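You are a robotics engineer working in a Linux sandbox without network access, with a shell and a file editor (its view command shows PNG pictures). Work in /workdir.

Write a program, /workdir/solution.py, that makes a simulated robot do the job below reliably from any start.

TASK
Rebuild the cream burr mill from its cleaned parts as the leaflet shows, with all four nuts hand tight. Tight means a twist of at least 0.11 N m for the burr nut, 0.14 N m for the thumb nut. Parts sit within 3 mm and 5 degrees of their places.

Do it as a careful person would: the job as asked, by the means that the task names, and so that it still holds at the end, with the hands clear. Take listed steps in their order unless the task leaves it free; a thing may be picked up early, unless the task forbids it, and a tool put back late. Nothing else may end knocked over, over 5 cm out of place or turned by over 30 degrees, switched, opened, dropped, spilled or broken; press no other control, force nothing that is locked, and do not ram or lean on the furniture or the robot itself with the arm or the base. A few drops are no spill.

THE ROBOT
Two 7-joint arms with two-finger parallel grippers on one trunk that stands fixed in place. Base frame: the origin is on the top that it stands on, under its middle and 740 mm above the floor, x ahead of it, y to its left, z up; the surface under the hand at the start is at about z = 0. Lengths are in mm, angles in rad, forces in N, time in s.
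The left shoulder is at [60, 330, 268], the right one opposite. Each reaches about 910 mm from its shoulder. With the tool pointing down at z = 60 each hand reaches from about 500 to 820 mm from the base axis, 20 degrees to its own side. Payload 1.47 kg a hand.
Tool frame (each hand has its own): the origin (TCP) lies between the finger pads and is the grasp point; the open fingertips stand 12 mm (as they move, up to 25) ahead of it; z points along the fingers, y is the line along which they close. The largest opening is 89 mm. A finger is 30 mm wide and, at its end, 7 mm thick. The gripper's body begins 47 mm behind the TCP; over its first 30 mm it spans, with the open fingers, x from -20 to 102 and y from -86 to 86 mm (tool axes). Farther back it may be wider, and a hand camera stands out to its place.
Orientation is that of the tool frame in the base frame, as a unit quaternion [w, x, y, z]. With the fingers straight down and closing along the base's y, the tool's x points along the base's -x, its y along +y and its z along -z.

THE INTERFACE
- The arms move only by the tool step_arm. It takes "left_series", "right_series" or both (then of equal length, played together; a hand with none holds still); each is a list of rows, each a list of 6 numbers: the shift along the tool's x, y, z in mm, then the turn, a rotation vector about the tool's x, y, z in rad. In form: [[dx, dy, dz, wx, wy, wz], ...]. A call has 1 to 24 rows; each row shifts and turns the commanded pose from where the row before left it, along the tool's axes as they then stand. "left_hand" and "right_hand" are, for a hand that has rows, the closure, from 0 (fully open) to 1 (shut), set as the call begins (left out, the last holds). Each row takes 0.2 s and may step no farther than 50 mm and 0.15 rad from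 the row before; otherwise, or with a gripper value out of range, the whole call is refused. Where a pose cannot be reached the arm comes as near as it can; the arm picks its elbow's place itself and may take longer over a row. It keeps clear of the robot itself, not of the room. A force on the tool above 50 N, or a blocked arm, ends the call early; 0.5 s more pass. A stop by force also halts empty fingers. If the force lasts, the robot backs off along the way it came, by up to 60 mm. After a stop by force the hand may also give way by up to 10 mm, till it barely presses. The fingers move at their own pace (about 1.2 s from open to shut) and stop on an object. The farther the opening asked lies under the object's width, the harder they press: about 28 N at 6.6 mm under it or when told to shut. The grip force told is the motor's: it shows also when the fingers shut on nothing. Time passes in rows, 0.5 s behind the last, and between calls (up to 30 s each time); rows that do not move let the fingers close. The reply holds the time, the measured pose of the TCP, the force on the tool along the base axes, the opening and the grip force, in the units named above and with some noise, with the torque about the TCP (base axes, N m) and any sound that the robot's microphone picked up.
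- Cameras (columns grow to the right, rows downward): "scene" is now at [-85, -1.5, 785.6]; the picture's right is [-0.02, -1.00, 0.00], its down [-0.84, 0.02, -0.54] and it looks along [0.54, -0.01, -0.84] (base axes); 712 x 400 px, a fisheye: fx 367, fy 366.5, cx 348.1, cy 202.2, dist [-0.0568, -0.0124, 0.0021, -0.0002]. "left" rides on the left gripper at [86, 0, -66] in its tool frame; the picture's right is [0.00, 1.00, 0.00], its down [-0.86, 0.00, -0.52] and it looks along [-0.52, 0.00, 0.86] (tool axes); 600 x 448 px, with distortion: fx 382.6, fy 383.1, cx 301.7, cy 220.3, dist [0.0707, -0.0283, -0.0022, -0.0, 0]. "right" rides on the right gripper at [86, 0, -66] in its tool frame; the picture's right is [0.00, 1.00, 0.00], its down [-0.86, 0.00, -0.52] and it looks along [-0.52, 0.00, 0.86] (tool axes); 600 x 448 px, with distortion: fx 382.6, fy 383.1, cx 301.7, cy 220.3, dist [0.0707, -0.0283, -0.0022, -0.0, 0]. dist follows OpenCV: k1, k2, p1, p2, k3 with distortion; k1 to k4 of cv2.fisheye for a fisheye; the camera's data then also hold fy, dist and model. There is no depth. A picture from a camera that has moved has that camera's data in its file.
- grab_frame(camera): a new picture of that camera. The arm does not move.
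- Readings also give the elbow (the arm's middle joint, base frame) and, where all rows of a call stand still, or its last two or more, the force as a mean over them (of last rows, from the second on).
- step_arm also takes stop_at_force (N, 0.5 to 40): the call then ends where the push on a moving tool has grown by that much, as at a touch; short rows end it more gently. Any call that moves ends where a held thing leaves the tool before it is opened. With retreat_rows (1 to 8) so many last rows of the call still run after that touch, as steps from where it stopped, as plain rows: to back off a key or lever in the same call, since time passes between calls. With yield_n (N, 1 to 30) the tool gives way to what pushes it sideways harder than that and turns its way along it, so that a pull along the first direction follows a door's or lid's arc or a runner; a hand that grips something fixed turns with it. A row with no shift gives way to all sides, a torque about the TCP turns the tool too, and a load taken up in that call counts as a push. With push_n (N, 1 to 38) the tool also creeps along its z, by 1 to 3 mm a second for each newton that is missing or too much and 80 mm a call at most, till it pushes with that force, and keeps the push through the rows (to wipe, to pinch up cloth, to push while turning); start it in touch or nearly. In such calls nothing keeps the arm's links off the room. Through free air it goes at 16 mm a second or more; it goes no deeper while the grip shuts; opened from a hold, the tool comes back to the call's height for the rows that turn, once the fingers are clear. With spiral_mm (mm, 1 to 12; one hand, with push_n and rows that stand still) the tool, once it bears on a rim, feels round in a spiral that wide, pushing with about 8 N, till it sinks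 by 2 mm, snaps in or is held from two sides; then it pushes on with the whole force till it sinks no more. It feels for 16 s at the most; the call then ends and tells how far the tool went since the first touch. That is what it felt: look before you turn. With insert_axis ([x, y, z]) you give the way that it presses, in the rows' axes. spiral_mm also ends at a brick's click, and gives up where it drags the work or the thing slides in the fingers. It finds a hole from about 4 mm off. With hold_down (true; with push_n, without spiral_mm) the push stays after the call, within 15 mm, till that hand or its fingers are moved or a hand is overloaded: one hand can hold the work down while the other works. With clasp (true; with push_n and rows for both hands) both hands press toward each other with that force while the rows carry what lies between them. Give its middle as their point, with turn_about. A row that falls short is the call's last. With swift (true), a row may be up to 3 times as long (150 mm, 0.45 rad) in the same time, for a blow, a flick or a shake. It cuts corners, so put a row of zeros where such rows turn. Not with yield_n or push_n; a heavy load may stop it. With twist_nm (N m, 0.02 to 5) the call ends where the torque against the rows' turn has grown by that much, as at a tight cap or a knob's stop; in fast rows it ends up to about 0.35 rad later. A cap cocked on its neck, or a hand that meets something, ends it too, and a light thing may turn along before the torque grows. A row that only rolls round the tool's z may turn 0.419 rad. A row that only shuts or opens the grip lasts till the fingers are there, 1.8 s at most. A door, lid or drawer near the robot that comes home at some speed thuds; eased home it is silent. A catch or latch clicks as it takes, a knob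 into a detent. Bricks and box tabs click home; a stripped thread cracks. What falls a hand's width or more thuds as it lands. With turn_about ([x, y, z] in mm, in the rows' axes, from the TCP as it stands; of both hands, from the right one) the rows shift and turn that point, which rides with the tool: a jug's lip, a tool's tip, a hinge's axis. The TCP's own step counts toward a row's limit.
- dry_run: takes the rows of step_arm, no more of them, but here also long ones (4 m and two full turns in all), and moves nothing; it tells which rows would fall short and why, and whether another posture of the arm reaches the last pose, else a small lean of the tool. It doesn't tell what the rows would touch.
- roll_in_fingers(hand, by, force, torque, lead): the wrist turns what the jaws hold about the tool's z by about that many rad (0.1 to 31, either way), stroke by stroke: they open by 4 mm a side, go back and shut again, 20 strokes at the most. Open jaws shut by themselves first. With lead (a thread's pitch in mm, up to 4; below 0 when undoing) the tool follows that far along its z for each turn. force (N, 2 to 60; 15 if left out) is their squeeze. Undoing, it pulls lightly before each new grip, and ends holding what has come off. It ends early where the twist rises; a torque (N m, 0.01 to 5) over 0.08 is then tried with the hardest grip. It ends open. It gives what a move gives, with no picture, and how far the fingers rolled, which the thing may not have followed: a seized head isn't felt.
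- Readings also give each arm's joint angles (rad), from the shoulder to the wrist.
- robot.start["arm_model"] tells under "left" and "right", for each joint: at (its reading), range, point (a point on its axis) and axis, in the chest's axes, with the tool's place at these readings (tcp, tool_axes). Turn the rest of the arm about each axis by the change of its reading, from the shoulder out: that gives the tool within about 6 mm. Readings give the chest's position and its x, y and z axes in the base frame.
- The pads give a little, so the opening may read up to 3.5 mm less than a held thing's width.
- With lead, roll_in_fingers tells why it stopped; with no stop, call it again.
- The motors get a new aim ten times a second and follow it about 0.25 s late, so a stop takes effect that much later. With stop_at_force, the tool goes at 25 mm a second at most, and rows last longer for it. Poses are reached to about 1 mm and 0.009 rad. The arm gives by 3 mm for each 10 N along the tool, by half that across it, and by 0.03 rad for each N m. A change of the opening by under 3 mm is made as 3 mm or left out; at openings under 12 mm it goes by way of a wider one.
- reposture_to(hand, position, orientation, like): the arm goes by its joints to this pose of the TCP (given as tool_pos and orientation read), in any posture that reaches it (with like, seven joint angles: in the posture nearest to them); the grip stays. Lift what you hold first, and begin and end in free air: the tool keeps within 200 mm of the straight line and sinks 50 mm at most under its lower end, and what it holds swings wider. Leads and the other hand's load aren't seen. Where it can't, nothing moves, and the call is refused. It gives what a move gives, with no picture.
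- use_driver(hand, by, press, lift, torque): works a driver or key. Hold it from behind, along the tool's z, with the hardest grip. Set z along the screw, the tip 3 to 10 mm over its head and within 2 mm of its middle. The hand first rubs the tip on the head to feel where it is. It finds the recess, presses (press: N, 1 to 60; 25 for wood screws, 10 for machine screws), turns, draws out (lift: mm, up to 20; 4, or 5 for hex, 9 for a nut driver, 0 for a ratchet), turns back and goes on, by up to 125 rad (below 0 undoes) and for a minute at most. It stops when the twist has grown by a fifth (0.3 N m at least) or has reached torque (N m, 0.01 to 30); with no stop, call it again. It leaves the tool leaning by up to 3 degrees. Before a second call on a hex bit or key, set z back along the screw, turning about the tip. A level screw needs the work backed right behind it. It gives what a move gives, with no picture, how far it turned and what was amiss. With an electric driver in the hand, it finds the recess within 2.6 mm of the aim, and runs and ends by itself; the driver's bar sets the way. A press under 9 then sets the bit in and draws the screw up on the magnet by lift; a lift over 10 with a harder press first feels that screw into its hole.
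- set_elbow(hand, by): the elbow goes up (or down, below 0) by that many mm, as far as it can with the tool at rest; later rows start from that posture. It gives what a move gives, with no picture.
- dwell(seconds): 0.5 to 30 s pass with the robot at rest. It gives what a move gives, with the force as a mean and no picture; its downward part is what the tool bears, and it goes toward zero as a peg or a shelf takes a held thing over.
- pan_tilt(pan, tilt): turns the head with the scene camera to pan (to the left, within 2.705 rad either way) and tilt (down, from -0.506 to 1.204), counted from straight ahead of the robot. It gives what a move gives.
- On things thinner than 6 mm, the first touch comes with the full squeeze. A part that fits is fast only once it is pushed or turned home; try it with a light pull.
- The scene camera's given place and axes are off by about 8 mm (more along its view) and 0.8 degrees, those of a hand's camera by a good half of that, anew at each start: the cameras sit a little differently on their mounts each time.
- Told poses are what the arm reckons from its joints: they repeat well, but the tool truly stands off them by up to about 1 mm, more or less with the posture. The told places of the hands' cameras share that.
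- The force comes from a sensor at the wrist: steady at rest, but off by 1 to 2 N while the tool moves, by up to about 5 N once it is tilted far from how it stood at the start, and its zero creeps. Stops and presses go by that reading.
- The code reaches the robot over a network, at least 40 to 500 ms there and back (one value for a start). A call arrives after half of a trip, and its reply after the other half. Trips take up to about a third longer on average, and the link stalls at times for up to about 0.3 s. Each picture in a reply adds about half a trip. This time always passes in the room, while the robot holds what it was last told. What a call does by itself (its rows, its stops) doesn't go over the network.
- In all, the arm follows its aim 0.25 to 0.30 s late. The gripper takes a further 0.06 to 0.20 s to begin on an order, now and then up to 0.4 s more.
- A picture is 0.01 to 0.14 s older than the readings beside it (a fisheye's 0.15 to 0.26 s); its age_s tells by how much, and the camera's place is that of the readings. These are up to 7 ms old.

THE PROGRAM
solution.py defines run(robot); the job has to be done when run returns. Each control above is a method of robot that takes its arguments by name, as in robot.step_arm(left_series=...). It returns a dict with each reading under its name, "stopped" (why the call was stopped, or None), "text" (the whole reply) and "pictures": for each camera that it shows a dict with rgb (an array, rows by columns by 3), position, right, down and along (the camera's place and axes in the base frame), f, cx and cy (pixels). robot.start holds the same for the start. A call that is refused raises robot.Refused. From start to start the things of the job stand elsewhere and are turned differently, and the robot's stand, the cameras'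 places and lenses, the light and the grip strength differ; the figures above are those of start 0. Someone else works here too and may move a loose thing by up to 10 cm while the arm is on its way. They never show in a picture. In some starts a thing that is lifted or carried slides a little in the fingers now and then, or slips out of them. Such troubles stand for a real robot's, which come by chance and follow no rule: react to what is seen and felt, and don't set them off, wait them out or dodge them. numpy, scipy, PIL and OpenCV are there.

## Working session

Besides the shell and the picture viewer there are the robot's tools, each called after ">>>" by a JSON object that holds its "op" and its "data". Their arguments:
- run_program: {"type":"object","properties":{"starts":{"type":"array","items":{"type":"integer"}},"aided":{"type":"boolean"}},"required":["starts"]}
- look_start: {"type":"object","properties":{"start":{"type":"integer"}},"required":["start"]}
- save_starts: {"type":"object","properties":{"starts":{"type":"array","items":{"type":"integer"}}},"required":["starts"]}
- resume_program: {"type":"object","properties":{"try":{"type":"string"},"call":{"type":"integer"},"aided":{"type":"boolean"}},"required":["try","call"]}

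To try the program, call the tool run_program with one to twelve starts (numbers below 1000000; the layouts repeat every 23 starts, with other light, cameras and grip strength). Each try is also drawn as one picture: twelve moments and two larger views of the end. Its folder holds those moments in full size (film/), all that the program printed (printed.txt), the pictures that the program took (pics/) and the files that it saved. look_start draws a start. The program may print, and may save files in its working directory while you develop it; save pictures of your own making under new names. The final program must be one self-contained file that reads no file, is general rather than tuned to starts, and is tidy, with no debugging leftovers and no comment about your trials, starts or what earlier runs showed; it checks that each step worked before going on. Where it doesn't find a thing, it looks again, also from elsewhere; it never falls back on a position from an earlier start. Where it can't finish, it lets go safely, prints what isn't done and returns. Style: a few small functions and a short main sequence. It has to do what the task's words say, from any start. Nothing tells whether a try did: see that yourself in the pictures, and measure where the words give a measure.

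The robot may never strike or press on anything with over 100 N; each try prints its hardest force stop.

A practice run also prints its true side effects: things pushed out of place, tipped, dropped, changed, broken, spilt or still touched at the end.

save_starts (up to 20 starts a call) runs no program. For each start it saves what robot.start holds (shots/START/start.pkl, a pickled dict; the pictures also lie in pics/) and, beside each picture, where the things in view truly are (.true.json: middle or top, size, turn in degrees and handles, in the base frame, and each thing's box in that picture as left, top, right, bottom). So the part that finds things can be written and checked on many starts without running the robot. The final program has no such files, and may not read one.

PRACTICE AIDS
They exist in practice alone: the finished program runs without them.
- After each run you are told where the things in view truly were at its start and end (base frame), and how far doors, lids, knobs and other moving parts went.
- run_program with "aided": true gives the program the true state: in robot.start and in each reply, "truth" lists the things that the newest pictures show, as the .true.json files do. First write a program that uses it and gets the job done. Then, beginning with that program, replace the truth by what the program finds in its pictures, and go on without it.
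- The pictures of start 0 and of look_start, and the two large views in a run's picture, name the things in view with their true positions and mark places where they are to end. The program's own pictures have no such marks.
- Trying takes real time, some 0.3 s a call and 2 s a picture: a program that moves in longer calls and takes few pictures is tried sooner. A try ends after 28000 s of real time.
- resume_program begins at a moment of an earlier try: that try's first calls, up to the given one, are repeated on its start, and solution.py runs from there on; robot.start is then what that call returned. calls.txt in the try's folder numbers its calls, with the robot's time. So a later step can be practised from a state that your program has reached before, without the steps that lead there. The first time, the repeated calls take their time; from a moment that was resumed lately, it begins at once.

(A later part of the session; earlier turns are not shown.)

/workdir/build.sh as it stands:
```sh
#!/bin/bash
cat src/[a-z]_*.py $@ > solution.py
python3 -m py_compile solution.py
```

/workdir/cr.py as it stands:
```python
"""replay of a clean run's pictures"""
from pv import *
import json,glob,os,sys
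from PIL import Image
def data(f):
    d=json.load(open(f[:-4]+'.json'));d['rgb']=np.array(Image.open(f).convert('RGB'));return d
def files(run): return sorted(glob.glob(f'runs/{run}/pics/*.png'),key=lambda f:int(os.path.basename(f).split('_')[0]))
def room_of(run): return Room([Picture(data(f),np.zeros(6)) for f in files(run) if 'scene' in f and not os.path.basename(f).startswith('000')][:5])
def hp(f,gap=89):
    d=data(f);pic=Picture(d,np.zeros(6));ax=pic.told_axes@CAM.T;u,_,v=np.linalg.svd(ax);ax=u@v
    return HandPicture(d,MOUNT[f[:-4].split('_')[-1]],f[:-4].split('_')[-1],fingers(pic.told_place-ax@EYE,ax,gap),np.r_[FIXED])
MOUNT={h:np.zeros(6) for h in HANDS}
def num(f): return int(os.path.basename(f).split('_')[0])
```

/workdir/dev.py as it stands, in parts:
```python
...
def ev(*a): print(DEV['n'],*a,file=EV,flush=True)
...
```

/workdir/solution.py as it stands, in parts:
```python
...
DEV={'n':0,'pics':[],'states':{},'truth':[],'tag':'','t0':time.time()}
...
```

```bash
cd /workdir; cat > q79.py <<'E'
import glob,re,collections
lifts=collections.Counter();slips=collections.Counter();per=[]
for d in sorted(glob.glob('runs/04[0235]_*')+glob.glob('runs/052_*')):
    try: L=open(d+'/ev.txt').read().split('\n')
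    except: continue
    k=None;s=[];n=0;held=False
    for l in L:
        m=re.match(r'\d+ STEP \d+ (.*) t=',l)
        if m:k=m.group(1)
        if ' took ' in l: lifts[k]+=1;n+=1;held=True;info=l.split()[2:4]
        if held and ('left the tool' in l or 'slipped' in l): slips[k]+=1;s.append(k[:6]+str(info[1]));held=False
    if s: print(d[5:],n,s)
print({k:(slips[k],lifts[k]) for k in lifts})
E
python3 q79.py; for s in 102 110; do echo; grep -n "" runs/054_start$s/printed.txt | cut -c1-60; done; sed -n 270,497p src/k_hand.py
```

```text
040_start1 20 ['stoppe21.3']
040_start13 17 ['stoppe18.6']
040_start14 4 ['cone b24.1']
040_start15 4 ['chute27.8', 'chute27.2']
040_start16 18 ['bean t27.8', 'stoppe21.4']
040_start17 15 ['bean t22.5', 'stoppe21.6']
040_start18 17 ['stoppe21.8']
040_start19 16 ['stoppe21.9']
040_start20 18 ['stoppe21.9']
040_start21 15 ['bean t24.1', 'stoppe21.6']
040_start22 2 ['chute27.1']
042_start10 15 ['bean t24.7', 'stoppe21.1']
042_start11 20 ['sweepe23.6', 'cone b24.5', 'stoppe22.9']
042_start14 18 ['ring b24.1', 'bean t23.1', 'stoppe22.1']
042_start15 18 ['stoppe21.0', 'stoppe20.7']
042_start3 19 ['bean t25.7', 'bean t22.5', 'stoppe22.1']
042_start4 16 ['bean t20.2', 'stoppe20.2']
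042_start5 20 ['stoppe22.4']
042_start6 18 ['burr n22.7', 'stoppe22.7']
042_start7 16 ['stoppe22.7']
042_start8 6 ['spacer23.8']
043_start22 20 ['thumb 22.4', 'thumb 22.3']
043_start23 18 ['stoppe22.5']
043_start24 22 ['spacer23.3', 'spacer20.4', 'stoppe22.6']
043_start25 18 ['stoppe22.4']
043_start3 18 ['bean t26.6', 'stoppe21.4']
043_start35 16 ['stoppe21.5', 'stoppe21.0']
043_start36 16 ['spacer23.1', 'stoppe24.0']
043_start38 17 ['stoppe18.7']
043_start39 18 ['stoppe21.4']
043_start7 16 ['spacer21.5', 'thumb 22.0', 'thumb 23.5']
043_start8 25 ['spacer27.6', 'ring b23.7', 'bean t27.8', 'stoppe19.8', 'stoppe22.8']
043_start9 26 ['bean t27.3', 'stoppe22.7']
045_start17 15 ['bean t21.9', 'stoppe21.3']
045_start18 17 ['stoppe27.7']
045_start20 18 ['bean t22.7', 'stoppe22.2']
045_start22 21 ['cone b22.7', 'thumb 22.8', 'thumb 22.7', 'bean t27.0']
045_start27 16 ['stoppe21.1']
045_start28 21 ['bean t23.2', 'stoppe21.6']
045_start29 17 ['stoppe22.4']
045_start33 15 ['stoppe22.7']
045_start34 19 ['stoppe25.0']
045_start37 17 ['stoppe23.7']
045_start7 16 ['stoppe21.7']
045_start9 22 ['stoppe22.2']
052_start45 18 ['stoppe20.6']
052_start47 19 ['stoppe22.2']
052_start49 16 ['stoppe21.3']
052_start51 21 ['cone b22.7', 'thumb 22.7', 'thumb 26.6', 'stoppe21.6', 'stoppe21.5']
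052_start54 20 ['stoppe28.4']
052_start55 22 ['stoppe23.1']
052_start58 16 ['bean t23.4', 'stoppe27.0', 'stoppe21.7']
052_start59 17 ['burr c22.0', 'bean t23.8', 'bean t27.1']
052_start61 17 ['stoppe28.2']
052_start62 18 ['stoppe20.9']
052_start65 16 ['stoppe22.0']
052_start67 15 ['stoppe22.6']
{'dosing cup': (0, 62), 'chute': (3, 74), 'sweeper wheel': (1, 71), 'cone burr': (4, 69), 'burr nut': (1, 64), 'spacer': (6, 205), 'burr carrier': (1, 61), 'thumb nut': (8, 198), 'ring burr': (2, 66), 'bean tube': (18, 63), 'stopper': (54, 59), None: (0, 9)}

1:thumb nut: the arm did not keep to its way (stopped in row
2:ring burr: the arm did not keep to its way (stopped in row
3:ring burr: the arm did not keep to its way (stopped in row
4:ring burr: the arm did not keep to its way (stopped in row
5:stopper: the arm did not keep to its way (stopped in row 6
6:The mill is rebuilt.

1:cone burr: the arm did not keep to its way (stopped in row
2:thumb nut: the arm did not keep to its way (stopped in row
3:thumb nut: it is not to be seen; trying again
4:ring burr: it has slipped out of the fingers; trying again
5:ring burr: the arm did not keep to its way (stopped in row
6:ring burr: the arm did not keep to its way (stopped in row
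7:ring burr: it has slipped out of the fingers; trying again
8:bean tube: it has slipped out of the fingers; trying again
9:The mill is rebuilt.
            bot.settle(hand, position + back * UP, axes)
        squeeze(bot, hand, MILL.width)
        there = position + goal.place - bot.mill.place
        bot.follow(hand, [(point, axes) for point in np.r_[np.linspace(position, there, 14) + 3 * UP, [there + UP, there]]])
        bot.mill = raised(replace(bot.mill, place=bot.mill.place + bot.pose(hand)[0] - position), 0.0)
        bot.grip(hand, opening(MILL.width))
    measure_mill(bot, [bot.look(hand)], ring)


def aim(bot, hand, step, twist):
    """Brings the held part close over its seat, looking twice on the way; gives the seat."""
    pictures = []
    for above in (14.0, 4.0):
        pictures += screened([check_grip(bot, hand)], [bot.held(hand)])
        seat = locate(bot, step, pictures).moved((0, -3.0 * (step.kind is CHUTE), 0, 0, 0, twist))
        if bot.held(hand).place[2] > step.entry + 30:
            bring(bot, hand, raised(seat, bot.held(hand).place[2]))
        bring(bot, hand, raised(seat, step.entry + above))
    return seat


def lay_against_face(bot, hand):
    """Brings the held part's back to just off the mill's front."""
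    inward = bot.mill.axes[:, 1]
    if not bot.slide(hand, bot.pose(hand)[0] + 10 * inward, step=0.5, stop_at_force=3):
        raise Trouble("the mill's front was not felt")
    bot.slide(hand, bot.pose(hand)[0] - 0.7 * inward)


def dip_in(bot, hand, step, seat):
    """Starts a wide part in its close fit leaning, low edge first: set down flat it would catch on the rim and tip."""
    guide = next(done for done in bot.done if done.kind is step.guide)
    rim = seat.place + (guide.seat[2] + guide.kind.height - step.seat[2]) * UP
    low = unit(bot.pose(hand)[1][:, 0] * (1, 1, 0)) * (1 if bot.grips[hand].axes[0, 2] < 0 else -1)
    across, toward_wall = np.cross(UP, low), -low if step.kind.radius > guide.kind.radius else low
    poses = [tool_for(Thing(step.kind, rim + x * toward_wall + y * across + z * UP,
                            Rotation.from_rotvec(lean * across).as_matrix() @ seat.axes), bot.grips[hand])
             for x, y, z, lean in DIP_IN]
    bot.settle(hand, *poses[0])
    alone = bot.weight(hand)
    bot.follow(hand, poses[1:], stop_at_force=14)
    check_grip(bot, hand)
    part = bot.held(hand)
    if part.place[2] + 25 * np.sin(part.tilt) > rim[2] - 1.2:
        bot.slide(hand, bot.pose(hand)[0] + 6 * UP, step=2)
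        if not step.press or bot.weight(hand) < alone + 0.75:  # a push fit that lifts its guide has taken hold
            raise Trouble("it has caught on the rim")


def sink(bot, hand, step):
    """Lowers the part till it rests; where it binds the hand pushes, and on a rim it feels round for the way in."""
    aimed, halfway = bot.held(hand), (step.entry + step.rest) / 2
    down, foot = min(step.rest + 3.5, halfway), lower(bot, hand, step.rest - 5)
    stuck = foot > down
    for spiral in () if step.guide else (0, 3, 5):
        if foot < down or apart(bot.held(hand), aimed) > 5:
            break
        before, entered = foot, foot < step.entry - 6
        bot.call("step_arm", **{f"{hand}_series": [[0.0] * 6] * (6 if spiral else 3)}, push_n=8,
                 insert_axis=(-UP @ bot.pose(hand)[1]).tolist(), **{"spiral_mm": 3 if entered else spiral} if spiral else {})
        foot = lower(bot, hand, step.rest - 5)
        if spiral and entered and foot > before - 2:
            break
    strayed = apart(bot.held(hand), aimed) > 5
    (check_grip if stuck else check_held)(bot, hand)
    if strayed or bot.held(hand).place[2] > halfway:
        raise Trouble("it does not go in")


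def insert(bot, hand, step, twist):
    """Lowers the held part into its seat; if it does not go in, lifts it and aims anew."""
    bot.at_seat, bot.offered = True, step
    for tries_left in (2, 1, 0):
        seat = aim(bot, hand, step, twist)
        try:
            if step.kind is CHUTE:
                lay_against_face(bot, hand)
            if step.guide:
                dip_in(bot, hand, step, seat)
            if step.press:
                lower(bot, hand, step.rest - 5, 8)
            else:
                sink(bot, hand, step)
            return
        except Trouble:
            if not tries_left or not bot.grips[hand] or bot.slide(
                    hand, bot.pose(hand)[0] + (step.entry + 20 - bot.held(hand).place[2]) * UP, step=5, stop_at_force=12):
                raise


def as_seated(picture, part, highest=9.0):
    """The part where the picture shows it on the mill: it may sit high or lean, and the carrier may have missed a stud."""
    starts = [raised(part, part.place[2] + rise) for rise in np.arange(0, highest + 1, 3)]
    if part.kind is CARRIER:
        starts += [best_stance(picture, thing, around(picture.project(thing.middle), 25), (-0.2, 0.0, 0.2)) for thing in starts]
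    tries = [fitted(thing.moved((0, 0, 0, *lean, 0)), [picture], np.array([1, 1, 2, 0.04, 0.04, 0.03]))
             for thing in starts for lean in np.r_[[(0, 0)], 0.05 * CIRCLE[::6, :2], 0.11 * CIRCLE[::3, :2]]]

    def likelihood(thing):
        sunk = part.place[2] - thing.place[2] + part.kind.radius * np.sin(thing.tilt)
        return support(picture, thing)[0] - 0.03 * max(sunk - 1, 0) - 0.3 * thing.tilt

    return max(tries, key=likelihood)


def take_again(bot, hand, step, twist, hold):
    """Takes hold of a part that has been left on the mill, and lowers it if it sits high."""
    bot.grip(hand, step.kind.width + (24 if step.press else 10))
    measure_mill(bot, [bot.look(hand)], step.seat)
    seat = step.seated(bot.mill).turned(twist)
    part = raised(seat, as_seated(close_look(bot, hand, seat), seat, step.entry - step.seat[2]).place[2])
    position, axes = tool_for(part, hold.grip(step.kind))
    bot.settle(hand, np.r_[position[:2], bot.pose(hand)[0][2]], axes)
    bot.settle(hand, position, axes)
    squeeze(bot, hand, step.kind.width)
    bot.holds(hand, part)
    bot.at_seat = True
    if not step.press and part.place[2] > step.rest + 1.5:
        sink(bot, hand, step)


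def press(bot, hand, end, force):
    """Presses the tool down toward a point in short stages, making up for how the arm gives way to the side; then eases off."""
    aimed, idle = bot.pose(hand)[0], bot.now[f"{hand}_ft_force"][2]
    while aimed[2] > end[2] - GIVE * force and bot.now[f"{hand}_ft_force"][2] - idle < force:
        here = bot.pose(hand)[0]
        stage = np.r_[np.clip((end - here)[:2], -2, 2), -3.0]
        if bot.slide(hand, here + stage, step=2):
            return
        aimed = aimed + stage
    bot.slide(hand, 2 * bot.pose(hand)[0] - aimed, step=3)


def press_home(bot, hand, step):
    """Presses a push fit till the camera shows it home; if it is cocked, the shut fingers press its high side."""
    (gap, clear, height), seat, axes = step.press, step.seated(bot.mill), bot.pose(hand)[1]
    upright, above = downward(np.arctan2(-axes[0, 1], axes[1, 1])), step.seat[2] + step.kind.height + 45
    for tried, force in enumerate((22, 26, 30, 35, 35, None)):
        for _ in range(2):  # the first call may end where the part leaves the fingers
            bot.slide(hand, np.r_[bot.pose(hand)[0][:2], above], upright, step=5)
        bot.settle(hand, np.r_[seat.place[:2], above], upright)
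        bot.grip(hand, 55)
        seen = as_seated(close_look(bot, hand, seat), seat)
        if tried and seen.place[2] < step.seat[2] + 0.9 + 0.4 * tried and seen.tilt < 0.02 + 0.01 * tried:
            return
        if not force:
            raise Trouble("it does not go home")
        cocked = tried % 2 == 1 and seen.tilt > 0.04
        to_tool = fingertip(gap) * UP - (29 * unit(seen.axes[:, 2] * (1, 1, 0)) if cocked else 0)
        start = seen.at(height * UP) + to_tool + (14 if cocked else 4) * UP
        bot.grip(hand, 0 if cocked else clear)
        bot.settle(hand, np.r_[start[:2], above], upright)
        bot.slide(hand, start, upright, step=3, stop_at_force=6)
        bot.grip(hand, 0 if cocked else gap)
        press(bot, hand, seat.at(height * UP) + to_tool, force)
        bot.grip(hand, 0 if cocked else clear)


def check_seat(bot, hand, step, twist):
    """Makes sure that the camera does not clearly show the part too high, askew or beside its seat."""
    picture = close_look(bot, hand, step.seated(bot.mill))
    measure_mill(bot, screened([picture], [step.seated(bot.mill)]), step.seat)
    part = step.seated(bot.mill).turned(twist)
    seen, right = as_seated(picture, part), fitted(part, [picture], np.array([1, 1, 0.5, 0.01, 0.01, 0.02]))
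    if ((seen.middle[2] > part.middle[2] + 3 or seen.tilt > 0.1 or apart(seen, part) > 4)
            and support(picture, seen)[0] > max(0.25, 1.4 * support(picture, right)[0] + 0.05)):
        raise Trouble("it does not sit right")


def fit(bot, reach, step):
    """Puts the held part in its seat; with an empty hand, finishes that for a part that was left there."""
    hand, twist, fresh = reach.hand, reach.thing.yaw - bot.mill.yaw, bot.grips[reach.hand] is not None
    with working(bot, reach, UP):
        if fresh:
            insert(bot, hand, step, twist)
        else:
            take_again(bot, hand, step, twist, reach.hold)
        try:
            if step.twist and screw_down(bot, hand, step) < 0.75 * step.thread and fresh:
                raise Trouble("it has come tight too soon")
        finally:
            let_go(bot, hand)
        if step.press:
            press_home(bot, hand, step)
    check_seat(bot, hand, step, twist)
    bot.done.append(step)
    bot.at_seat = False


# ---------------------------------------------------------------- nuts

def free_sweep(bot, hand, touching, margins):
    """How far the tool may roll back and on from where it stands, with the first margin that leaves a good stroke."""
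    q = bot.joints(hand)[None]
    for _ in range(24):
        q = np.vstack([rolled(hand, q[:1], -0.1), q, rolled(hand, q[-1:], 0.1)])
    clear = bot.space(hand, bot.gap(hand) + 8, touching).clearance(q, hand_low=True)
    for margin in margins:
        free = (joint_room(q) > 0.04) & (np.abs(q[:, 6]) < 2.9) & (clear > margin)
        back, on = -0.1 * np.argmin(np.r_[free[23::-1], 0]), 0.1 * np.argmin(np.r_[free[25:], 0])
        if on - back > 1.1:
            break
    return max(back, min(on - 2.4, -1.2)), min(on, max(back + 2.4, 1.2))


def roll(bot, hand, angle, pace=0.4, first=(), **options):
    """Rolls the tool about its z, clockwise from above; gives how far it went, and whether the twist stopped it."""
    count, before = min(int(abs(angle) / pace) + 1, 22), bot.pose(hand)[1]
    rows = [*first] + [[0, 0, 0, 0, 0, angle / count]] * count
    stopped = bot.call("step_arm", **{f"{hand}_series": rows}, **options)["stopped"]
    if stopped and "torque" not in stopped:
        raise Blocked("the arm met something as the hand turned")
    return wrap(Rotation.from_matrix(before.T @ bot.pose(hand)[1]).as_rotvec()[2] - angle / 2) + angle / 2, stopped


def screw_down(bot, hand, step):
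    """Turns a nut on till two strokes in a row meet more than the twist that it needs; gives how far down that took it."""
    kind, (back, on) = step.kind, free_sweep(bot, hand, [bot.mill] + bot.mounted, (12, *MARGINS, -3))
    if on - back < 0.5:
        raise Blocked("there is no room to turn it")
    end = bot.pose(hand)[0] + (step.seat[2] - bot.held(hand).place[2]) * UP
    angle, firm, idle, screwed = 0.0, 0, 0.0, 0.0
    while screwed < step.thread + 4 * step.lead:
        went, snug = (0.0, True) if firm else roll(bot, hand, on - angle, twist_nm=0.12)
        if snug:
            more, tight = roll(bot, hand, np.clip(on - angle - went, 0.05, 0.8), pace=0.04, twist_nm=step.twist + 0.06)
            tight = tight or abs(bot.now[f"{hand}_ft_torque"][2] - idle) > step.twist + 0.02
            went, firm = went + more, firm + 1 if tight else 0
```

```bash
cd /workdir; ./build.sh; rm -rf /tmp/src_056; cp -r src /tmp/src_056; wc -l solution.py; grep -c "DEV\|truth\|pickle\|open(" solution.py; awk 'length>132' solution.py | wc -l; python3 -c "
import ast;ast.parse(open('solution.py').read())
from cr import *
print(room_of('054_start105').half)"
```

```text
2227 solution.py
0
2
[650. 415.]
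```

>>> {"op": "run_program", "data": {"starts": [112,113,114,115,116,117,118,119,120,121,122,123], "aided": false}}

```text
start 112: the program ran to its end; ended at 2494 s after 1370 calls; force stops 0; side effects: none; picture: runs/056_start112/film.png
truly, at the start (base frame, mm): burr mill middle [378.0, 95.0, 86.0], turned -83.0 degrees; dosing cup middle [410.0, 274.0, 26.0], turned -128.0 degrees; chute middle [305.0, 339.0, 17.0], turned -131.0 degrees; sweeper wheel middle [308.0, 258.0, 7.0], turned 171.0 degrees; cone burr middle [327.0, 499.0, 10.0], turned 166.0 degrees; burr carrier middle [144.0, -16.0, 8.0], turned 91.0 degrees; ring burr middle [422.0, -224.0, 11.0], turned 5.0 degrees; spacer middle [391.0, -123.0, 8.0], turned -6.0 degrees; bean tube middle [118.0, 239.0, 35.0], turned -99.0 degrees; bean tube stopper middle [212.0, 457.0, 15.0], turned -121.0 degrees; burr nut middle [518.0, 366.0, 9.0], turned 63.0 degrees; thumb nut middle [157.0, -283.0, 13.0], turned 27.0 degrees; thumb nut middle [221.0, -162.0, 13.0], turned 63.0 degrees; thumb nut middle [254.0, -236.0, 13.0], turned -174.0 degrees; leaflet middle [636.0, -197.0, 133.0], turned -86.0 degrees
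truly, at the end (base frame, mm): burr mill middle [378.0, 95.0, 86.0], turned -83.0 degrees; dosing cup middle [318.0, 89.0, 40.0], turned 78.0 degrees; chute middle [331.0, 90.0, 92.0], turned -83.0 degrees; burr carrier middle [405.0, 107.0, 149.0], turned 36.0 degrees; spacer middle [393.0, 59.0, 133.0], turned -134.0 degrees; spacer middle [455.0, 104.0, 133.0], turned 119.0 degrees; bean tube middle [411.0, 99.0, 192.0], turned -77.0 degrees; bean tube stopper middle [411.0, 98.0, 234.0], turned 141.0 degrees; thumb nut middle [393.0, 59.0, 158.0], turned 44.0 degrees; thumb nut middle [454.0, 104.0, 158.0], turned 111.0 degrees; thumb nut middle [384.0, 134.0, 158.0], turned -131.0 degrees
burr nut: it is not between the fingers; trying again
burr nut: it is not between the fingers; trying again
burr carrier: it has slipped out of the fingers; trying again
ring burr: the arm did not keep to its way (stopped in row 6 (right hand): the held thing left the tool; the commanded pose is now the measured one); trying again
ring burr: it is not to be seen; trying again
The mill is rebuilt.

start 113: the program ran to its end; ended at 1334 s after 784 calls; force stops 0; side effects: none; picture: runs/056_start113/film.png
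truly, at the start (base frame, mm): burr mill middle [493.0, 146.0, 86.0], turned -25.0 degrees; dosing cup middle [371.0, 308.0, 26.0], turned 80.0 degrees; chute middle [155.0, 74.0, 17.0], turned 40.0 degrees; sweeper wheel middle [556.0, 323.0, 7.0], turned -140.0 degrees; cone burr middle [240.0, 156.0, 10.0], turned 82.0 degrees; burr carrier middle [264.0, -81.0, 8.0], turned -136.0 degrees; ring burr middle [327.0, -211.0, 11.0], turned 155.0 degrees; spacer middle [290.0, 253.0, 8.0], turned -179.0 degrees; spacer middle [407.0, -331.0, 8.0], turned -7.0 degrees; bean tube middle [279.0, 365.0, 35.0], turned 135.0 degrees; bean tube stopper middle [297.0, 463.0, 15.0], turned -24.0 degrees; burr nut middle [261.0, 45.0, 9.0], turned -87.0 degrees; thumb nut middle [151.0, -75.0, 13.0], turned -158.0 degrees; thumb nut middle [479.0, -235.0, 13.0], turned 72.0 degrees; thumb nut middle [442.0, -180.0, 13.0], turned 69.0 degrees; leaflet middle [621.0, -235.0, 133.0], turned -93.0 degrees
truly, at the end (base frame, mm): burr mill middle [492.0, 146.0, 86.0], turned -26.0 degrees; dosing cup middle [465.0, 91.0, 40.0], turned -36.0 degrees; chute middle [472.0, 104.0, 92.0], turned -26.0 degrees; burr carrier middle [511.0, 167.0, 149.0], turned -146.0 degrees; spacer middle [463.0, 173.0, 133.0], turned -84.0 degrees; spacer middle [525.0, 215.0, 133.0], turned -99.0 degrees; bean tube middle [505.0, 176.0, 192.0], turned 123.0 degrees; bean tube stopper middle [506.0, 176.0, 234.0], turned -81.0 degrees; thumb nut middle [531.0, 139.0, 158.0], turned -115.0 degrees; thumb nut middle [463.0, 173.0, 158.0], turned -76.0 degrees; thumb nut middle [526.0, 215.0, 158.0], turned 116.0 degrees
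The mill is rebuilt.

start 114: the program ran to its end; ended at 1658 s after 1005 calls; force stops 0; side effects: none; picture: runs/056_start114/film.png
truly, at the start (base frame, mm): burr mill middle [187.0, -201.0, 86.0], turned 90.0 degrees; dosing cup middle [278.0, 230.0, 26.0], turned 83.0 degrees; chute middle [183.0, 124.0, 17.0], turned -14.0 degrees; sweeper wheel middle [363.0, -92.0, 7.0], turned 64.0 degrees; cone burr middle [474.0, 34.0, 10.0], turned -64.0 degrees; burr carrier middle [181.0, -48.0, 8.0], turned -132.0 degrees; ring burr middle [340.0, -196.0, 11.0], turned 140.0 degrees; spacer middle [378.0, -407.0, 8.0], turned -114.0 degrees; spacer middle [273.0, -358.0, 8.0], turned 70.0 degrees; bean tube middle [439.0, 458.0, 35.0], turned 38.0 degrees; bean tube stopper middle [540.0, 147.0, 15.0], turned -54.0 degrees; thumb nut middle [410.0, -288.0, 13.0], turned -106.0 degrees; thumb nut middle [351.0, -334.0, 13.0], turned -140.0 degrees; leaflet middle [616.0, -366.0, 133.0], turned -91.0 degrees
truly, at the end (base frame, mm): burr mill middle [187.0, -200.0, 86.0], turned 91.0 degrees; dosing cup middle [248.0, -198.0, 40.0], turned 10.0 degrees; chute middle [234.0, -199.0, 92.0], turned 91.0 degrees; burr carrier middle [144.0, -200.0, 149.0], turned 91.0 degrees; spacer middle [177.0, -238.0, 133.0], turned 154.0 degrees; spacer middle [110.0, -201.0, 133.0], turned 172.0 degrees; bean tube middle [154.0, -201.0, 192.0], turned -67.0 degrees; bean tube stopper middle [155.0, -201.0, 234.0], turned -111.0 degrees; thumb nut middle [176.0, -162.0, 158.0], turned 143.0 degrees; thumb nut middle [177.0, -238.0, 158.0], turned -168.0 degrees; thumb nut middle [110.0, -201.0, 158.0], turned -94.0 degrees
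chute: it is not where it was; trying again
spacer: the arm did not keep to its way (stopped in row 5 (right hand): the held thing left the tool; the commanded pose is now the measured one); trying again
The mill is rebuilt.

start 115: the program ran to its end; ended at 1559 s after 948 calls; force stops 0; side effects: none; picture: runs/056_start115/film.png
truly, at the start (base frame, mm): burr mill middle [274.0, -129.0, 86.0], turned 32.0 degrees; dosing cup middle [151.0, 116.0, 26.0], turned 50.0 degrees; chute middle [102.0, 173.0, 17.0], turned 73.0 degrees; sweeper wheel middle [121.0, -246.0, 7.0], turned 1.0 degrees; cone burr middle [-52.0, -149.0, 10.0], turned 176.0 degrees; burr carrier middle [322.0, -512.0, 8.0], turned 143.0 degrees; ring burr middle [604.0, -549.0, 11.0], turned -174.0 degrees; spacer middle [416.0, -205.0, 8.0], turned -141.0 degrees; spacer middle [552.0, -478.0, 8.0], turned 43.0 degrees; spacer middle [407.0, -383.0, 8.0], turned 30.0 degrees; bean tube middle [55.0, -103.0, 35.0], turned 34.0 degrees; bean tube stopper middle [108.0, 36.0, 15.0], turned -155.0 degrees; burr nut middle [33.0, 92.0, 9.0], turned 97.0 degrees; thumb nut middle [258.0, -344.0, 13.0], turned 124.0 degrees; thumb nut middle [448.0, -296.0, 13.0], turned 81.0 degrees; thumb nut middle [402.0, -28.0, 13.0], turned -152.0 degrees
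truly, at the end (base frame, mm): burr mill middle [274.0, -130.0, 86.0], turned 32.0 degrees; dosing cup middle [307.0, -181.0, 40.0], turned -111.0 degrees; chute middle [299.0, -169.0, 92.0], turned 32.0 degrees; sweeper wheel middle [257.0, -102.0, 132.0], turned -116.0 degrees; cone burr middle [257.0, -102.0, 149.0], turned -152.0 degrees; burr carrier middle [252.0, -110.0, 149.0], turned 151.0 degrees; spacer middle [300.0, -100.0, 133.0], turned -36.0 degrees; spacer middle [236.0, -141.0, 133.0], turned 129.0 degrees; bean tube middle [256.0, -102.0, 192.0], turned -142.0 degrees; bean tube stopper middle [257.0, -102.0, 234.0], turned -153.0 degrees; burr nut middle [257.0, -102.0, 168.0], turned -9.0 degrees; thumb nut middle [236.0, -141.0, 158.0], turned 121.0 degrees; thumb nut middle [233.0, -64.0, 158.0], turned 68.0 degrees
chute: it is not where it was; trying again
spacer: it does not sit right; trying again
The mill is rebuilt.

start 116: the program ran to its end; ended at 3808 s after 2005 calls; force stops 0; side effects: none; picture: runs/056_start116/film.png
truly, at the start (base frame, mm): burr mill middle [296.0, -222.0, 86.0], turned -45.0 degrees; dosing cup middle [97.0, -52.0, 26.0], turned -30.0 degrees; chute middle [51.0, -231.0, 17.0], turned 117.0 degrees; sweeper wheel middle [278.0, -88.0, 7.0], turned 43.0 degrees; cone burr middle [-90.0, -185.0, 10.0], turned -77.0 degrees; burr carrier middle [539.0, -358.0, 8.0], turned 46.0 degrees; ring burr middle [477.0, -543.0, 11.0], turned 63.0 degrees; spacer middle [458.0, -204.0, 8.0], turned -22.0 degrees; bean tube middle [131.0, 57.0, 35.0], turned 40.0 degrees; bean tube stopper middle [77.0, 141.0, 15.0], turned -172.0 degrees; burr nut middle [370.0, 23.0, 9.0], turned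 113.0 degrees; thumb nut middle [376.0, -562.0, 13.0], turned -106.0 degrees; thumb nut middle [392.0, -323.0, 13.0], turned -153.0 degrees; thumb nut middle [488.0, -172.0, 13.0], turned 123.0 degrees
truly, at the end (base frame, mm): burr mill middle [296.0, -222.0, 86.0], turned -45.0 degrees; dosing cup middle [252.0, -266.0, 40.0], turned 92.0 degrees; chute middle [263.0, -255.0, 92.0], turned -45.0 degrees; sweeper wheel middle [311.0, -139.0, 132.0], turned 46.0 degrees; cone burr middle [-90.0, -185.0, 10.0], turned -77.0 degrees; burr carrier middle [539.0, -358.0, 8.0], turned 46.0 degrees; ring burr middle [477.0, -543.0, 11.0], turned 63.0 degrees; bean tube middle [131.0, 57.0, 35.0], turned 40.0 degrees; bean tube stopper middle [77.0, 141.0, 15.0], turned -172.0 degrees; burr nut middle [370.0, 23.0, 9.0], turned 113.0 degrees; thumb nut middle [392.0, -323.0, 13.0], turned -153.0 degrees; thumb nut middle [488.0, -172.0, 13.0], turned 123.0 degrees
dosing cup: the arm did not keep to its way (stopped in row 5 (left hand): the held thing left the tool; the commanded pose is now the measured one); trying again
chute: it is not where it was; trying again
sweeper wheel: the arm did not keep to its way (stopped in row 3 (left hand): the held thing left the tool; the commanded pose is now the measured one); trying again
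sweeper wheel: it is not to be seen; trying again
sweeper wheel: it is not to be seen; trying again
sweeper wheel: it is not to be seen; trying again
sweeper wheel: it is not to be seen; trying again
sweeper wheel: it is not to be seen; trying again
sweeper wheel: it is not to be seen; trying again
sweeper wheel: it is not to be seen; trying again
sweeper wheel: it is not to be seen; trying again
Not done: sweeper wheel, cone burr, burr nut, spacer, spacer, spacer, burr carrier, thumb nut, thumb nut, thumb nut, ring burr, bean tube, stopper

start 117: the program ran to its end; ended at 1489 s after 805 calls; force stops 0; side effects: none; picture: runs/056_start117/film.png
truly, at the start (base frame, mm): burr mill middle [416.0, -218.0, 86.0], turned -106.0 degrees; dosing cup middle [135.0, -108.0, 26.0], turned -9.0 degrees; chute middle [544.0, -63.0, 17.0], turned 77.0 degrees; sweeper wheel middle [317.0, -91.0, 7.0], turned -90.0 degrees; cone burr middle [184.0, -222.0, 10.0], turned 46.0 degrees; burr carrier middle [354.0, -415.0, 8.0], turned 48.0 degrees; ring burr middle [232.0, -391.0, 11.0], turned 110.0 degrees; spacer middle [168.0, -386.0, 8.0], turned -153.0 degrees; spacer middle [175.0, -603.0, 8.0], turned -117.0 degrees; bean tube middle [422.0, 234.0, 35.0], turned -76.0 degrees; bean tube stopper middle [328.0, 176.0, 15.0], turned 106.0 degrees; burr nut middle [177.0, 42.0, 9.0], turned 14.0 degrees; thumb nut middle [180.0, -692.0, 13.0], turned 106.0 degrees; thumb nut middle [374.0, -593.0, 13.0], turned 116.0 degrees; thumb nut middle [363.0, -646.0, 13.0], turned 77.0 degrees
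truly, at the end (base frame, mm): burr mill middle [416.0, -218.0, 86.0], turned -106.0 degrees; dosing cup middle [357.0, -202.0, 40.0], turned -130.0 degrees; chute middle [371.0, -205.0, 92.0], turned -106.0 degrees; sweeper wheel middle [448.0, -228.0, 132.0], turned -56.0 degrees; cone burr middle [447.0, -227.0, 149.0], turned -45.0 degrees; burr carrier middle [440.0, -234.0, 149.0], turned 134.0 degrees; bean tube middle [448.0, -227.0, 192.0], turned -121.0 degrees; bean tube stopper middle [448.0, -227.0, 234.0], turned 62.0 degrees; thumb nut middle [416.0, -258.0, 158.0], turned 178.0 degrees; thumb nut middle [437.0, -185.0, 158.0], turned 136.0 degrees
The mill is rebuilt.

start 118: the program ran to its end; ended at 1566 s after 801 calls; force stops 0; side effects: none; picture: runs/056_start118/film.png
truly, at the start (base frame, mm): burr mill middle [365.0, 142.0, 86.0], turned -87.0 degrees; dosing cup middle [148.0, 52.0, 26.0], turned 135.0 degrees; chute middle [137.0, 205.0, 17.0], turned 161.0 degrees; sweeper wheel middle [353.0, 480.0, 7.0], turned 59.0 degrees; cone burr middle [279.0, 460.0, 10.0], turned -72.0 degrees; burr carrier middle [425.0, -86.0, 8.0], turned -59.0 degrees; ring burr middle [430.0, -290.0, 11.0], turned -151.0 degrees; spacer middle [313.0, 290.0, 8.0], turned -168.0 degrees; bean tube middle [313.0, 635.0, 35.0], turned -32.0 degrees; bean tube stopper middle [437.0, 297.0, 15.0], turned -35.0 degrees; burr nut middle [423.0, 555.0, 9.0], turned 60.0 degrees; thumb nut middle [134.0, -55.0, 13.0], turned -128.0 degrees; thumb nut middle [222.0, 1.0, 13.0], turned -174.0 degrees; thumb nut middle [267.0, -175.0, 13.0], turned -108.0 degrees; leaflet middle [658.0, -113.0, 133.0], turned -87.0 degrees
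truly, at the end (base frame, mm): burr mill middle [365.0, 142.0, 86.0], turned -87.0 degrees; dosing cup middle [304.0, 140.0, 40.0], turned -101.0 degrees; chute middle [318.0, 140.0, 92.0], turned -87.0 degrees; burr carrier middle [408.0, 145.0, 149.0], turned -87.0 degrees; spacer middle [378.0, 105.0, 133.0], turned 124.0 degrees; bean tube middle [398.0, 144.0, 192.0], turned -105.0 degrees; bean tube stopper middle [399.0, 143.0, 234.0], turned -62.0 degrees; thumb nut middle [374.0, 181.0, 158.0], turned 34.0 degrees; thumb nut middle [442.0, 146.0, 158.0], turned -143.0 degrees; thumb nut middle [378.0, 105.0, 158.0], turned -112.0 degrees
The mill is rebuilt.

start 119: the program ran to its end; ended at 1375 s after 781 calls; force stops 0; side effects: none; picture: runs/056_start119/film.png
truly, at the start (base frame, mm): burr mill middle [357.0, -27.0, 86.0], turned -32.0 degrees; dosing cup middle [133.0, -142.0, 26.0], turned 150.0 degrees; chute middle [-38.0, 125.0, 17.0], turned -111.0 degrees; sweeper wheel middle [74.0, -56.0, 7.0], turned 17.0 degrees; cone burr middle [204.0, -233.0, 10.0], turned -167.0 degrees; burr carrier middle [486.0, -204.0, 8.0], turned -19.0 degrees; ring burr middle [401.0, -410.0, 11.0], turned 25.0 degrees; spacer middle [372.0, -181.0, 8.0], turned -90.0 degrees; spacer middle [273.0, -207.0, 8.0], turned 94.0 degrees; spacer middle [563.0, -336.0, 8.0], turned -17.0 degrees; bean tube middle [168.0, -27.0, 35.0], turned 25.0 degrees; bean tube stopper middle [86.0, 78.0, 15.0], turned -83.0 degrees; burr nut middle [206.0, -91.0, 9.0], turned 118.0 degrees; thumb nut middle [427.0, -325.0, 13.0], turned -125.0 degrees; thumb nut middle [454.0, -516.0, 13.0], turned 16.0 degrees; thumb nut middle [672.0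, -349.0, 13.0], turned -99.0 degrees
truly, at the end (base frame, mm): burr mill middle [357.0, -27.0, 86.0], turned -32.0 degrees; dosing cup middle [325.0, -80.0, 40.0], turned 103.0 degrees; chute middle [333.0, -67.0, 92.0], turned -32.0 degrees; sweeper wheel middle [375.0, 1.0, 132.0], turned 58.0 degrees; cone burr middle [375.0, 1.0, 149.0], turned 160.0 degrees; burr carrier middle [380.0, 9.0, 149.0], turned -32.0 degrees; spacer middle [398.0, 38.0, 133.0], turned 35.0 degrees; spacer middle [331.0, 2.0, 133.0], turned 93.0 degrees; bean tube middle [376.0, 2.0, 192.0], turned -7.0 degrees; bean tube stopper middle [376.0, 2.0, 234.0], turned -9.0 degrees; burr nut middle [375.0, 1.0, 168.0], turned 126.0 degrees; thumb nut middle [398.0, 38.0, 158.0], turned -84.0 degrees; thumb nut middle [396.0, -38.0, 158.0], turned 69.0 degrees; thumb nut middle [331.0, 2.0, 158.0], turned -58.0 degrees
The mill is rebuilt.

start 120: the program ran to its end; ended at 1796 s after 1063 calls; force stops 0; side effects: none; picture: runs/056_start120/film.png
truly, at the start (base frame, mm): burr mill middle [216.0, 250.0, 86.0], turned -142.0 degrees; dosing cup middle [121.0, 89.0, 26.0], turned 56.0 degrees; chute middle [237.0, 44.0, 17.0], turned -88.0 degrees; sweeper wheel middle [355.0, 157.0, 7.0], turned 8.0 degrees; cone burr middle [-131.0, 2.0, 10.0], turned -132.0 degrees; burr carrier middle [370.0, 478.0, 8.0], turned -67.0 degrees; ring burr middle [444.0, 392.0, 11.0], turned -179.0 degrees; spacer middle [398.0, 330.0, 8.0], turned 139.0 degrees; spacer middle [666.0, 409.0, 8.0], turned -33.0 degrees; spacer middle [601.0, 567.0, 8.0], turned -113.0 degrees; bean tube middle [-44.0, 241.0, 35.0], turned -9.0 degrees; bean tube stopper middle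 [122.0, -178.0, 15.0], turned 67.0 degrees; burr nut middle [44.0, 97.0, 9.0], turned 38.0 degrees; thumb nut middle [575.0, 425.0, 13.0], turned 81.0 degrees; thumb nut middle [551.0, 374.0, 13.0], turned -158.0 degrees; leaflet middle [177.0, 614.0, 133.0], turned 43.0 degrees
truly, at the end (base frame, mm): burr mill middle [248.0, 258.0, 86.0], turned -159.0 degrees; dosing cup middle [227.0, 315.0, 40.0], turned 108.0 degrees; chute middle [232.0, 302.0, 92.0], turned -159.0 degrees; burr carrier middle [264.0, 218.0, 149.0], turned -159.0 degrees; spacer middle [276.0, 186.0, 133.0], turned -136.0 degrees; spacer middle [288.0, 261.0, 133.0], turned -159.0 degrees; bean tube middle [261.0, 227.0, 192.0], turned -123.0 degrees; bean tube stopper middle [261.0, 227.0, 234.0], turned 133.0 degrees; thumb nut middle [217.0, 234.0, 158.0], turned 68.0 degrees; thumb nut middle [288.0, 262.0, 158.0], turned 67.0 degrees; thumb nut middle [277.0, 186.0, 158.0], turned 12.0 degrees
The mill is rebuilt.

start 121: the program ran to its end; ended at 1485 s after 845 calls; force stops 0; side effects: none; picture: runs/056_start121/film.png
truly, at the start (base frame, mm): burr mill middle [295.0, 213.0, 86.0], turned -71.0 degrees; dosing cup middle [176.0, 380.0, 26.0], turned 122.0 degrees; chute middle [276.0, 361.0, 17.0], turned -171.0 degrees; sweeper wheel middle [84.0, 656.0, 7.0], turned -146.0 degrees; cone burr middle [388.0, 676.0, 10.0], turned -7.0 degrees; burr carrier middle [329.0, 40.0, 8.0], turned 84.0 degrees; ring burr middle [176.0, 41.0, 11.0], turned -82.0 degrees; spacer middle [340.0, 412.0, 8.0], turned 143.0 degrees; spacer middle [381.0, 346.0, 8.0], turned 9.0 degrees; bean tube middle [289.0, 695.0, 35.0], turned 19.0 degrees;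 bean tube stopper middle [139.0, 221.0, 15.0], turned 91.0 degrees; burr nut middle [161.0, 515.0, 9.0], turned -25.0 degrees; thumb nut middle [217.0, -143.0, 13.0], turned 43.0 degrees; thumb nut middle [233.0, 10.0, 13.0], turned 72.0 degrees; thumb nut middle [119.0, -159.0, 13.0], turned -101.0 degrees; leaflet middle [547.0, -58.0, 133.0], turned -84.0 degrees
truly, at the end (base frame, mm): burr mill middle [295.0, 213.0, 86.0], turned -71.0 degrees; dosing cup middle [238.0, 193.0, 40.0], turned -174.0 degrees; chute middle [251.0, 198.0, 92.0], turned -71.0 degrees; burr carrier middle [324.0, 214.0, 149.0], turned 169.0 degrees; ring burr middle [326.0, 224.0, 157.0], turned -65.0 degrees; spacer middle [294.0, 253.0, 133.0], turned -49.0 degrees; spacer middle [368.0, 238.0, 133.0], turned -93.0 degrees; bean tube middle [326.0, 224.0, 192.0], turned -68.0 degrees; bean tube stopper middle [326.0, 224.0, 234.0], turned 79.0 degrees; burr nut middle [327.0, 224.0, 168.0], turned -163.0 degrees; thumb nut middle [293.0, 253.0, 158.0], turned 102.0 degrees; thumb nut middle [368.0, 238.0, 158.0], turned -1.0 degrees; thumb nut middle [318.0, 181.0, 158.0], turned -62.0 degrees
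The mill is rebuilt.

start 122: the program ran to its end; ended at 1366 s after 787 calls; force stops 0; side effects: none; picture: runs/056_start122/film.png
truly, at the start (base frame, mm): burr mill middle [380.0, -203.0, 86.0], turned -72.0 degrees; dosing cup middle [225.0, 29.0, 26.0], turned -78.0 degrees; chute middle [158.0, 203.0, 17.0], turned -100.0 degrees; sweeper wheel middle [258.0, -60.0, 7.0], turned -173.0 degrees; cone burr middle [516.0, -73.0, 10.0], turned -8.0 degrees; burr carrier middle [421.0, -398.0, 8.0], turned -127.0 degrees; ring burr middle [272.0, -486.0, 11.0], turned -36.0 degrees; spacer middle [365.0, -534.0, 8.0], turned 122.0 degrees; spacer middle [403.0, -638.0, 8.0], turned 94.0 degrees; bean tube middle [335.0, 112.0, 35.0], turned 134.0 degrees; bean tube stopper middle [426.0, 238.0, 15.0], turned -104.0 degrees; burr nut middle [513.0, 78.0, 9.0], turned -32.0 degrees; thumb nut middle [239.0, -145.0, 13.0], turned -15.0 degrees; thumb nut middle [237.0, -320.0, 13.0], turned 21.0 degrees; leaflet middle [650.0, -426.0, 133.0], turned -91.0 degrees
truly, at the end (base frame, mm): burr mill middle [381.0, -203.0, 86.0], turned -72.0 degrees; dosing cup middle [323.0, -221.0, 40.0], turned -179.0 degrees; chute middle [336.0, -218.0, 92.0], turned -72.0 degrees; sweeper wheel middle [412.0, -193.0, 132.0], turned 156.0 degrees; cone burr middle [412.0, -193.0, 149.0], turned -4.0 degrees; burr carrier middle [421.0, -190.0, 149.0], turned -72.0 degrees; spacer middle [454.0, -179.0, 133.0], turned 132.0 degrees; spacer middle [403.0, -236.0, 133.0], turned 55.0 degrees; bean tube middle [413.0, -193.0, 192.0], turned 92.0 degrees; bean tube stopper middle [413.0, -193.0, 234.0], turned -146.0 degrees; burr nut middle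 [412.0, -193.0, 168.0], turned -119.0 degrees; thumb nut middle [454.0, -179.0, 158.0], turned 106.0 degrees; thumb nut middle [403.0, -236.0, 158.0], turned 147.0 degrees; thumb nut middle [379.0, -163.0, 158.0], turned 66.0 degrees
The mill is rebuilt.

start 123: the program ran to its end; ended at 2261 s after 1168 calls; force stops 0; side effects: none; picture: runs/056_start123/film.png
truly, at the start (base frame, mm): burr mill middle [267.0, 251.0, 86.0], turned 46.0 degrees; dosing cup middle [531.0, 230.0, 26.0], turned -178.0 degrees; chute middle [157.0, 180.0, 17.0], turned 63.0 degrees; sweeper wheel middle [420.0, 137.0, 7.0], turned 90.0 degrees; cone burr middle [-38.0, 151.0, 10.0], turned 64.0 degrees; burr carrier middle [475.0, 381.0, 8.0], turned -55.0 degrees; ring burr middle [582.0, 412.0, 11.0], turned 135.0 degrees; spacer middle [576.0, 538.0, 8.0], turned -32.0 degrees; bean tube middle [191.0, 110.0, 35.0], turned 137.0 degrees; bean tube stopper middle [72.0, -144.0, 15.0], turned -100.0 degrees; burr nut middle [146.0, -92.0, 9.0], turned -22.0 degrees; thumb nut middle [448.0, 525.0, 13.0], turned -163.0 degrees; thumb nut middle [411.0, 319.0, 13.0], turned 153.0 degrees; leaflet middle [209.0, 642.0, 133.0], turned 48.0 degrees
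truly, at the end (base frame, mm): burr mill middle [284.0, 231.0, 86.0], turned 46.0 degrees; dosing cup middle [329.0, 189.0, 40.0], turned 151.0 degrees; chute middle [318.0, 199.0, 92.0], turned 46.0 degrees; burr carrier middle [270.0, 257.0, 149.0], turned -74.0 degrees; spacer middle [250.0, 212.0, 133.0], turned -36.0 degrees; bean tube middle [261.0, 254.0, 192.0], turned 123.0 degrees; bean tube stopper middle [261.0, 254.0, 234.0], turned -39.0 degrees; thumb nut middle [303.0, 267.0, 158.0], turned 164.0 degrees; thumb nut middle [250.0, 211.0, 158.0], turned -107.0 degrees; thumb nut middle [229.0, 285.0, 158.0], turned 116.0 degrees
chute: the hand met something; trying again
chute: it is not where it was; trying again
bean tube: it is not to be seen; trying again
The mill is rebuilt.
```

```bash
cd /workdir
cmp solution.py runs/056_start116/solution.py && echo same
python3 - <<'E'
import numpy as np
# start: mill start (x,y,yaw), mill end, cup, chute, carrier(x,y,yaw), tube, stopper, thumb nuts
D={112:((378,95,-83),(378,95,-83),(318,89),(331,90),(405,107,36),(411,99),(411,98),[(393,59),(454,104),(384,134)]),
113:((493,146,-25),(492,146,-26),(465,91),(472,104),(511,167,-146),(505,176),(506,176),[(531,139),(463,173),(526,215)]),
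114:((187,-201,90),(187,-200,91),(248,-198),(234,-199),(144,-200,91),(154,-201),(155,-201),[(176,-162),(177,-238),(110,-201)]),
115:((274,-129,32),(274,-130,32),(307,-181),(299,-169),(252,-110,151),(256,-102),(257,-102),[(236,-141),(233,-64)]),
117:((416,-218,-106),(416,-218,-106),(357,-202),(371,-205),(440,-234,134),(448,-227),(448,-227),[(416,-258),(437,-185)]),
118:((365,142,-87),(365,142,-87),(304,140),(318,140),(408,145,-87),(398,144),(399,143),[(374,181),(442,146),(378,105)]),
119:((357,-27,-32),(357,-27,-32),(325,-80),(333,-67),(380,9,-32),(376,2),(376,2),[(398,38),(396,-38),(331,2)]),
120:((216,250,-142),(248,258,-159),(227,315),(232,302),(264,218,-159),(261,227),(261,227),[(217,234),(288,262),(277,186)]),
121:((295,213,-71),(295,213,-71),(238,193),(251,198),(324,214,169),(326,224),(326,224),[(293,253),(368,238),(318,181)]),
122:((380,-203,-72),(381,-203,-72),(323,-221),(336,-218),(421,-190,-72),(413,-193),(413,-193),[(454,-179),(403,-236),(379,-163)]),
123:((267,251,46),(284,231,46),(329,189),(318,199),(270,257,-74),(261,254),(261,254),[(303,267),(250,211),(229,285)])}
for s,(m0,m,cup,ch,car,tu,st,th) in D.items():
    a=np.radians(m[2]);R=np.array([[np.cos(a),-np.sin(a)],[np.sin(a),np.cos(a)]]);ax=np.array(m[:2])+R@(0,33.3)
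    L=lambda p:(np.array(p[:2])-ax)@R
    studs=[44*np.array([np.cos(b),np.sin(b)]) for b in np.radians([90,210,330])]
    print(s,'mill moved %.0f mm %d deg'%(np.hypot(m[0]-m0[0],m[1]-m0[1]),m[2]-m0[2]),'| cup %.1f chute %.1f tube %.1f stopper %.1f'%(np.linalg.norm(L(cup)-(0,-94.2)),np.linalg.norm(L(ch)-(0,-79.6)),np.linalg.norm(L(tu)),np.linalg.norm(L(st))),'nuts',[round(float(min(np.linalg.norm(L(t)-u) for u in studs)),1) for t in th],'carrier yaw',(car[2]-m[2]+60)%120-60)
E
```

```text
same
112 mill moved 0 mm 0 deg | cup 1.5 chute 1.2 tube 0.1 stopper 1.1 nuts [1.0, 0.8, 0.6] carrier yaw -1
113 mill moved 1 mm -1 deg | cup 0.4 chute 0.5 tube 1.6 stopper 0.6 nuts [0.5, 0.3, 0.5] carrier yaw 0
114 mill moved 1 mm 1 deg | cup 0.9 chute 0.7 tube 0.5 stopper 1.4 nuts [1.0, 0.7, 0.5] carrier yaw 0
115 mill moved 1 mm 0 deg | cup 1.0 chute 0.5 tube 0.4 stopper 0.7 nuts [0.5, 0.4] carrier yaw -1
117 mill moved 0 mm 0 deg | cup 0.9 chute 0.5 tube 0.2 stopper 0.2 nuts [0.4, 0.6] carrier yaw 0
118 mill moved 0 mm 0 deg | cup 1.2 chute 0.9 tube 0.4 stopper 1.1 nuts [0.5, 0.2, 0.5] carrier yaw 0
119 mill moved 0 mm 0 deg | cup 1.4 chute 0.9 tube 1.6 stopper 1.6 nuts [0.6, 0.8, 0.8] carrier yaw 0
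120 mill moved 33 mm -17 deg | cup 0.8 chute 1.0 tube 1.1 stopper 1.1 nuts [0.6, 1.0, 1.3] carrier yaw 0
121 mill moved 0 mm 0 deg | cup 0.6 chute 0.2 tube 0.5 stopper 0.5 nuts [0.4, 0.2, 0.4] carrier yaw 0
122 mill moved 1 mm 0 deg | cup 0.8 chute 1.2 tube 0.4 stopper 0.4 nuts [0.5, 0.6, 1.0] carrier yaw 0
123 mill moved 26 mm 0 deg | cup 1.2 chute 0.7 tube 1.0 stopper 1.0 nuts [1.0, 0.7, 0.7] carrier yaw 0
```

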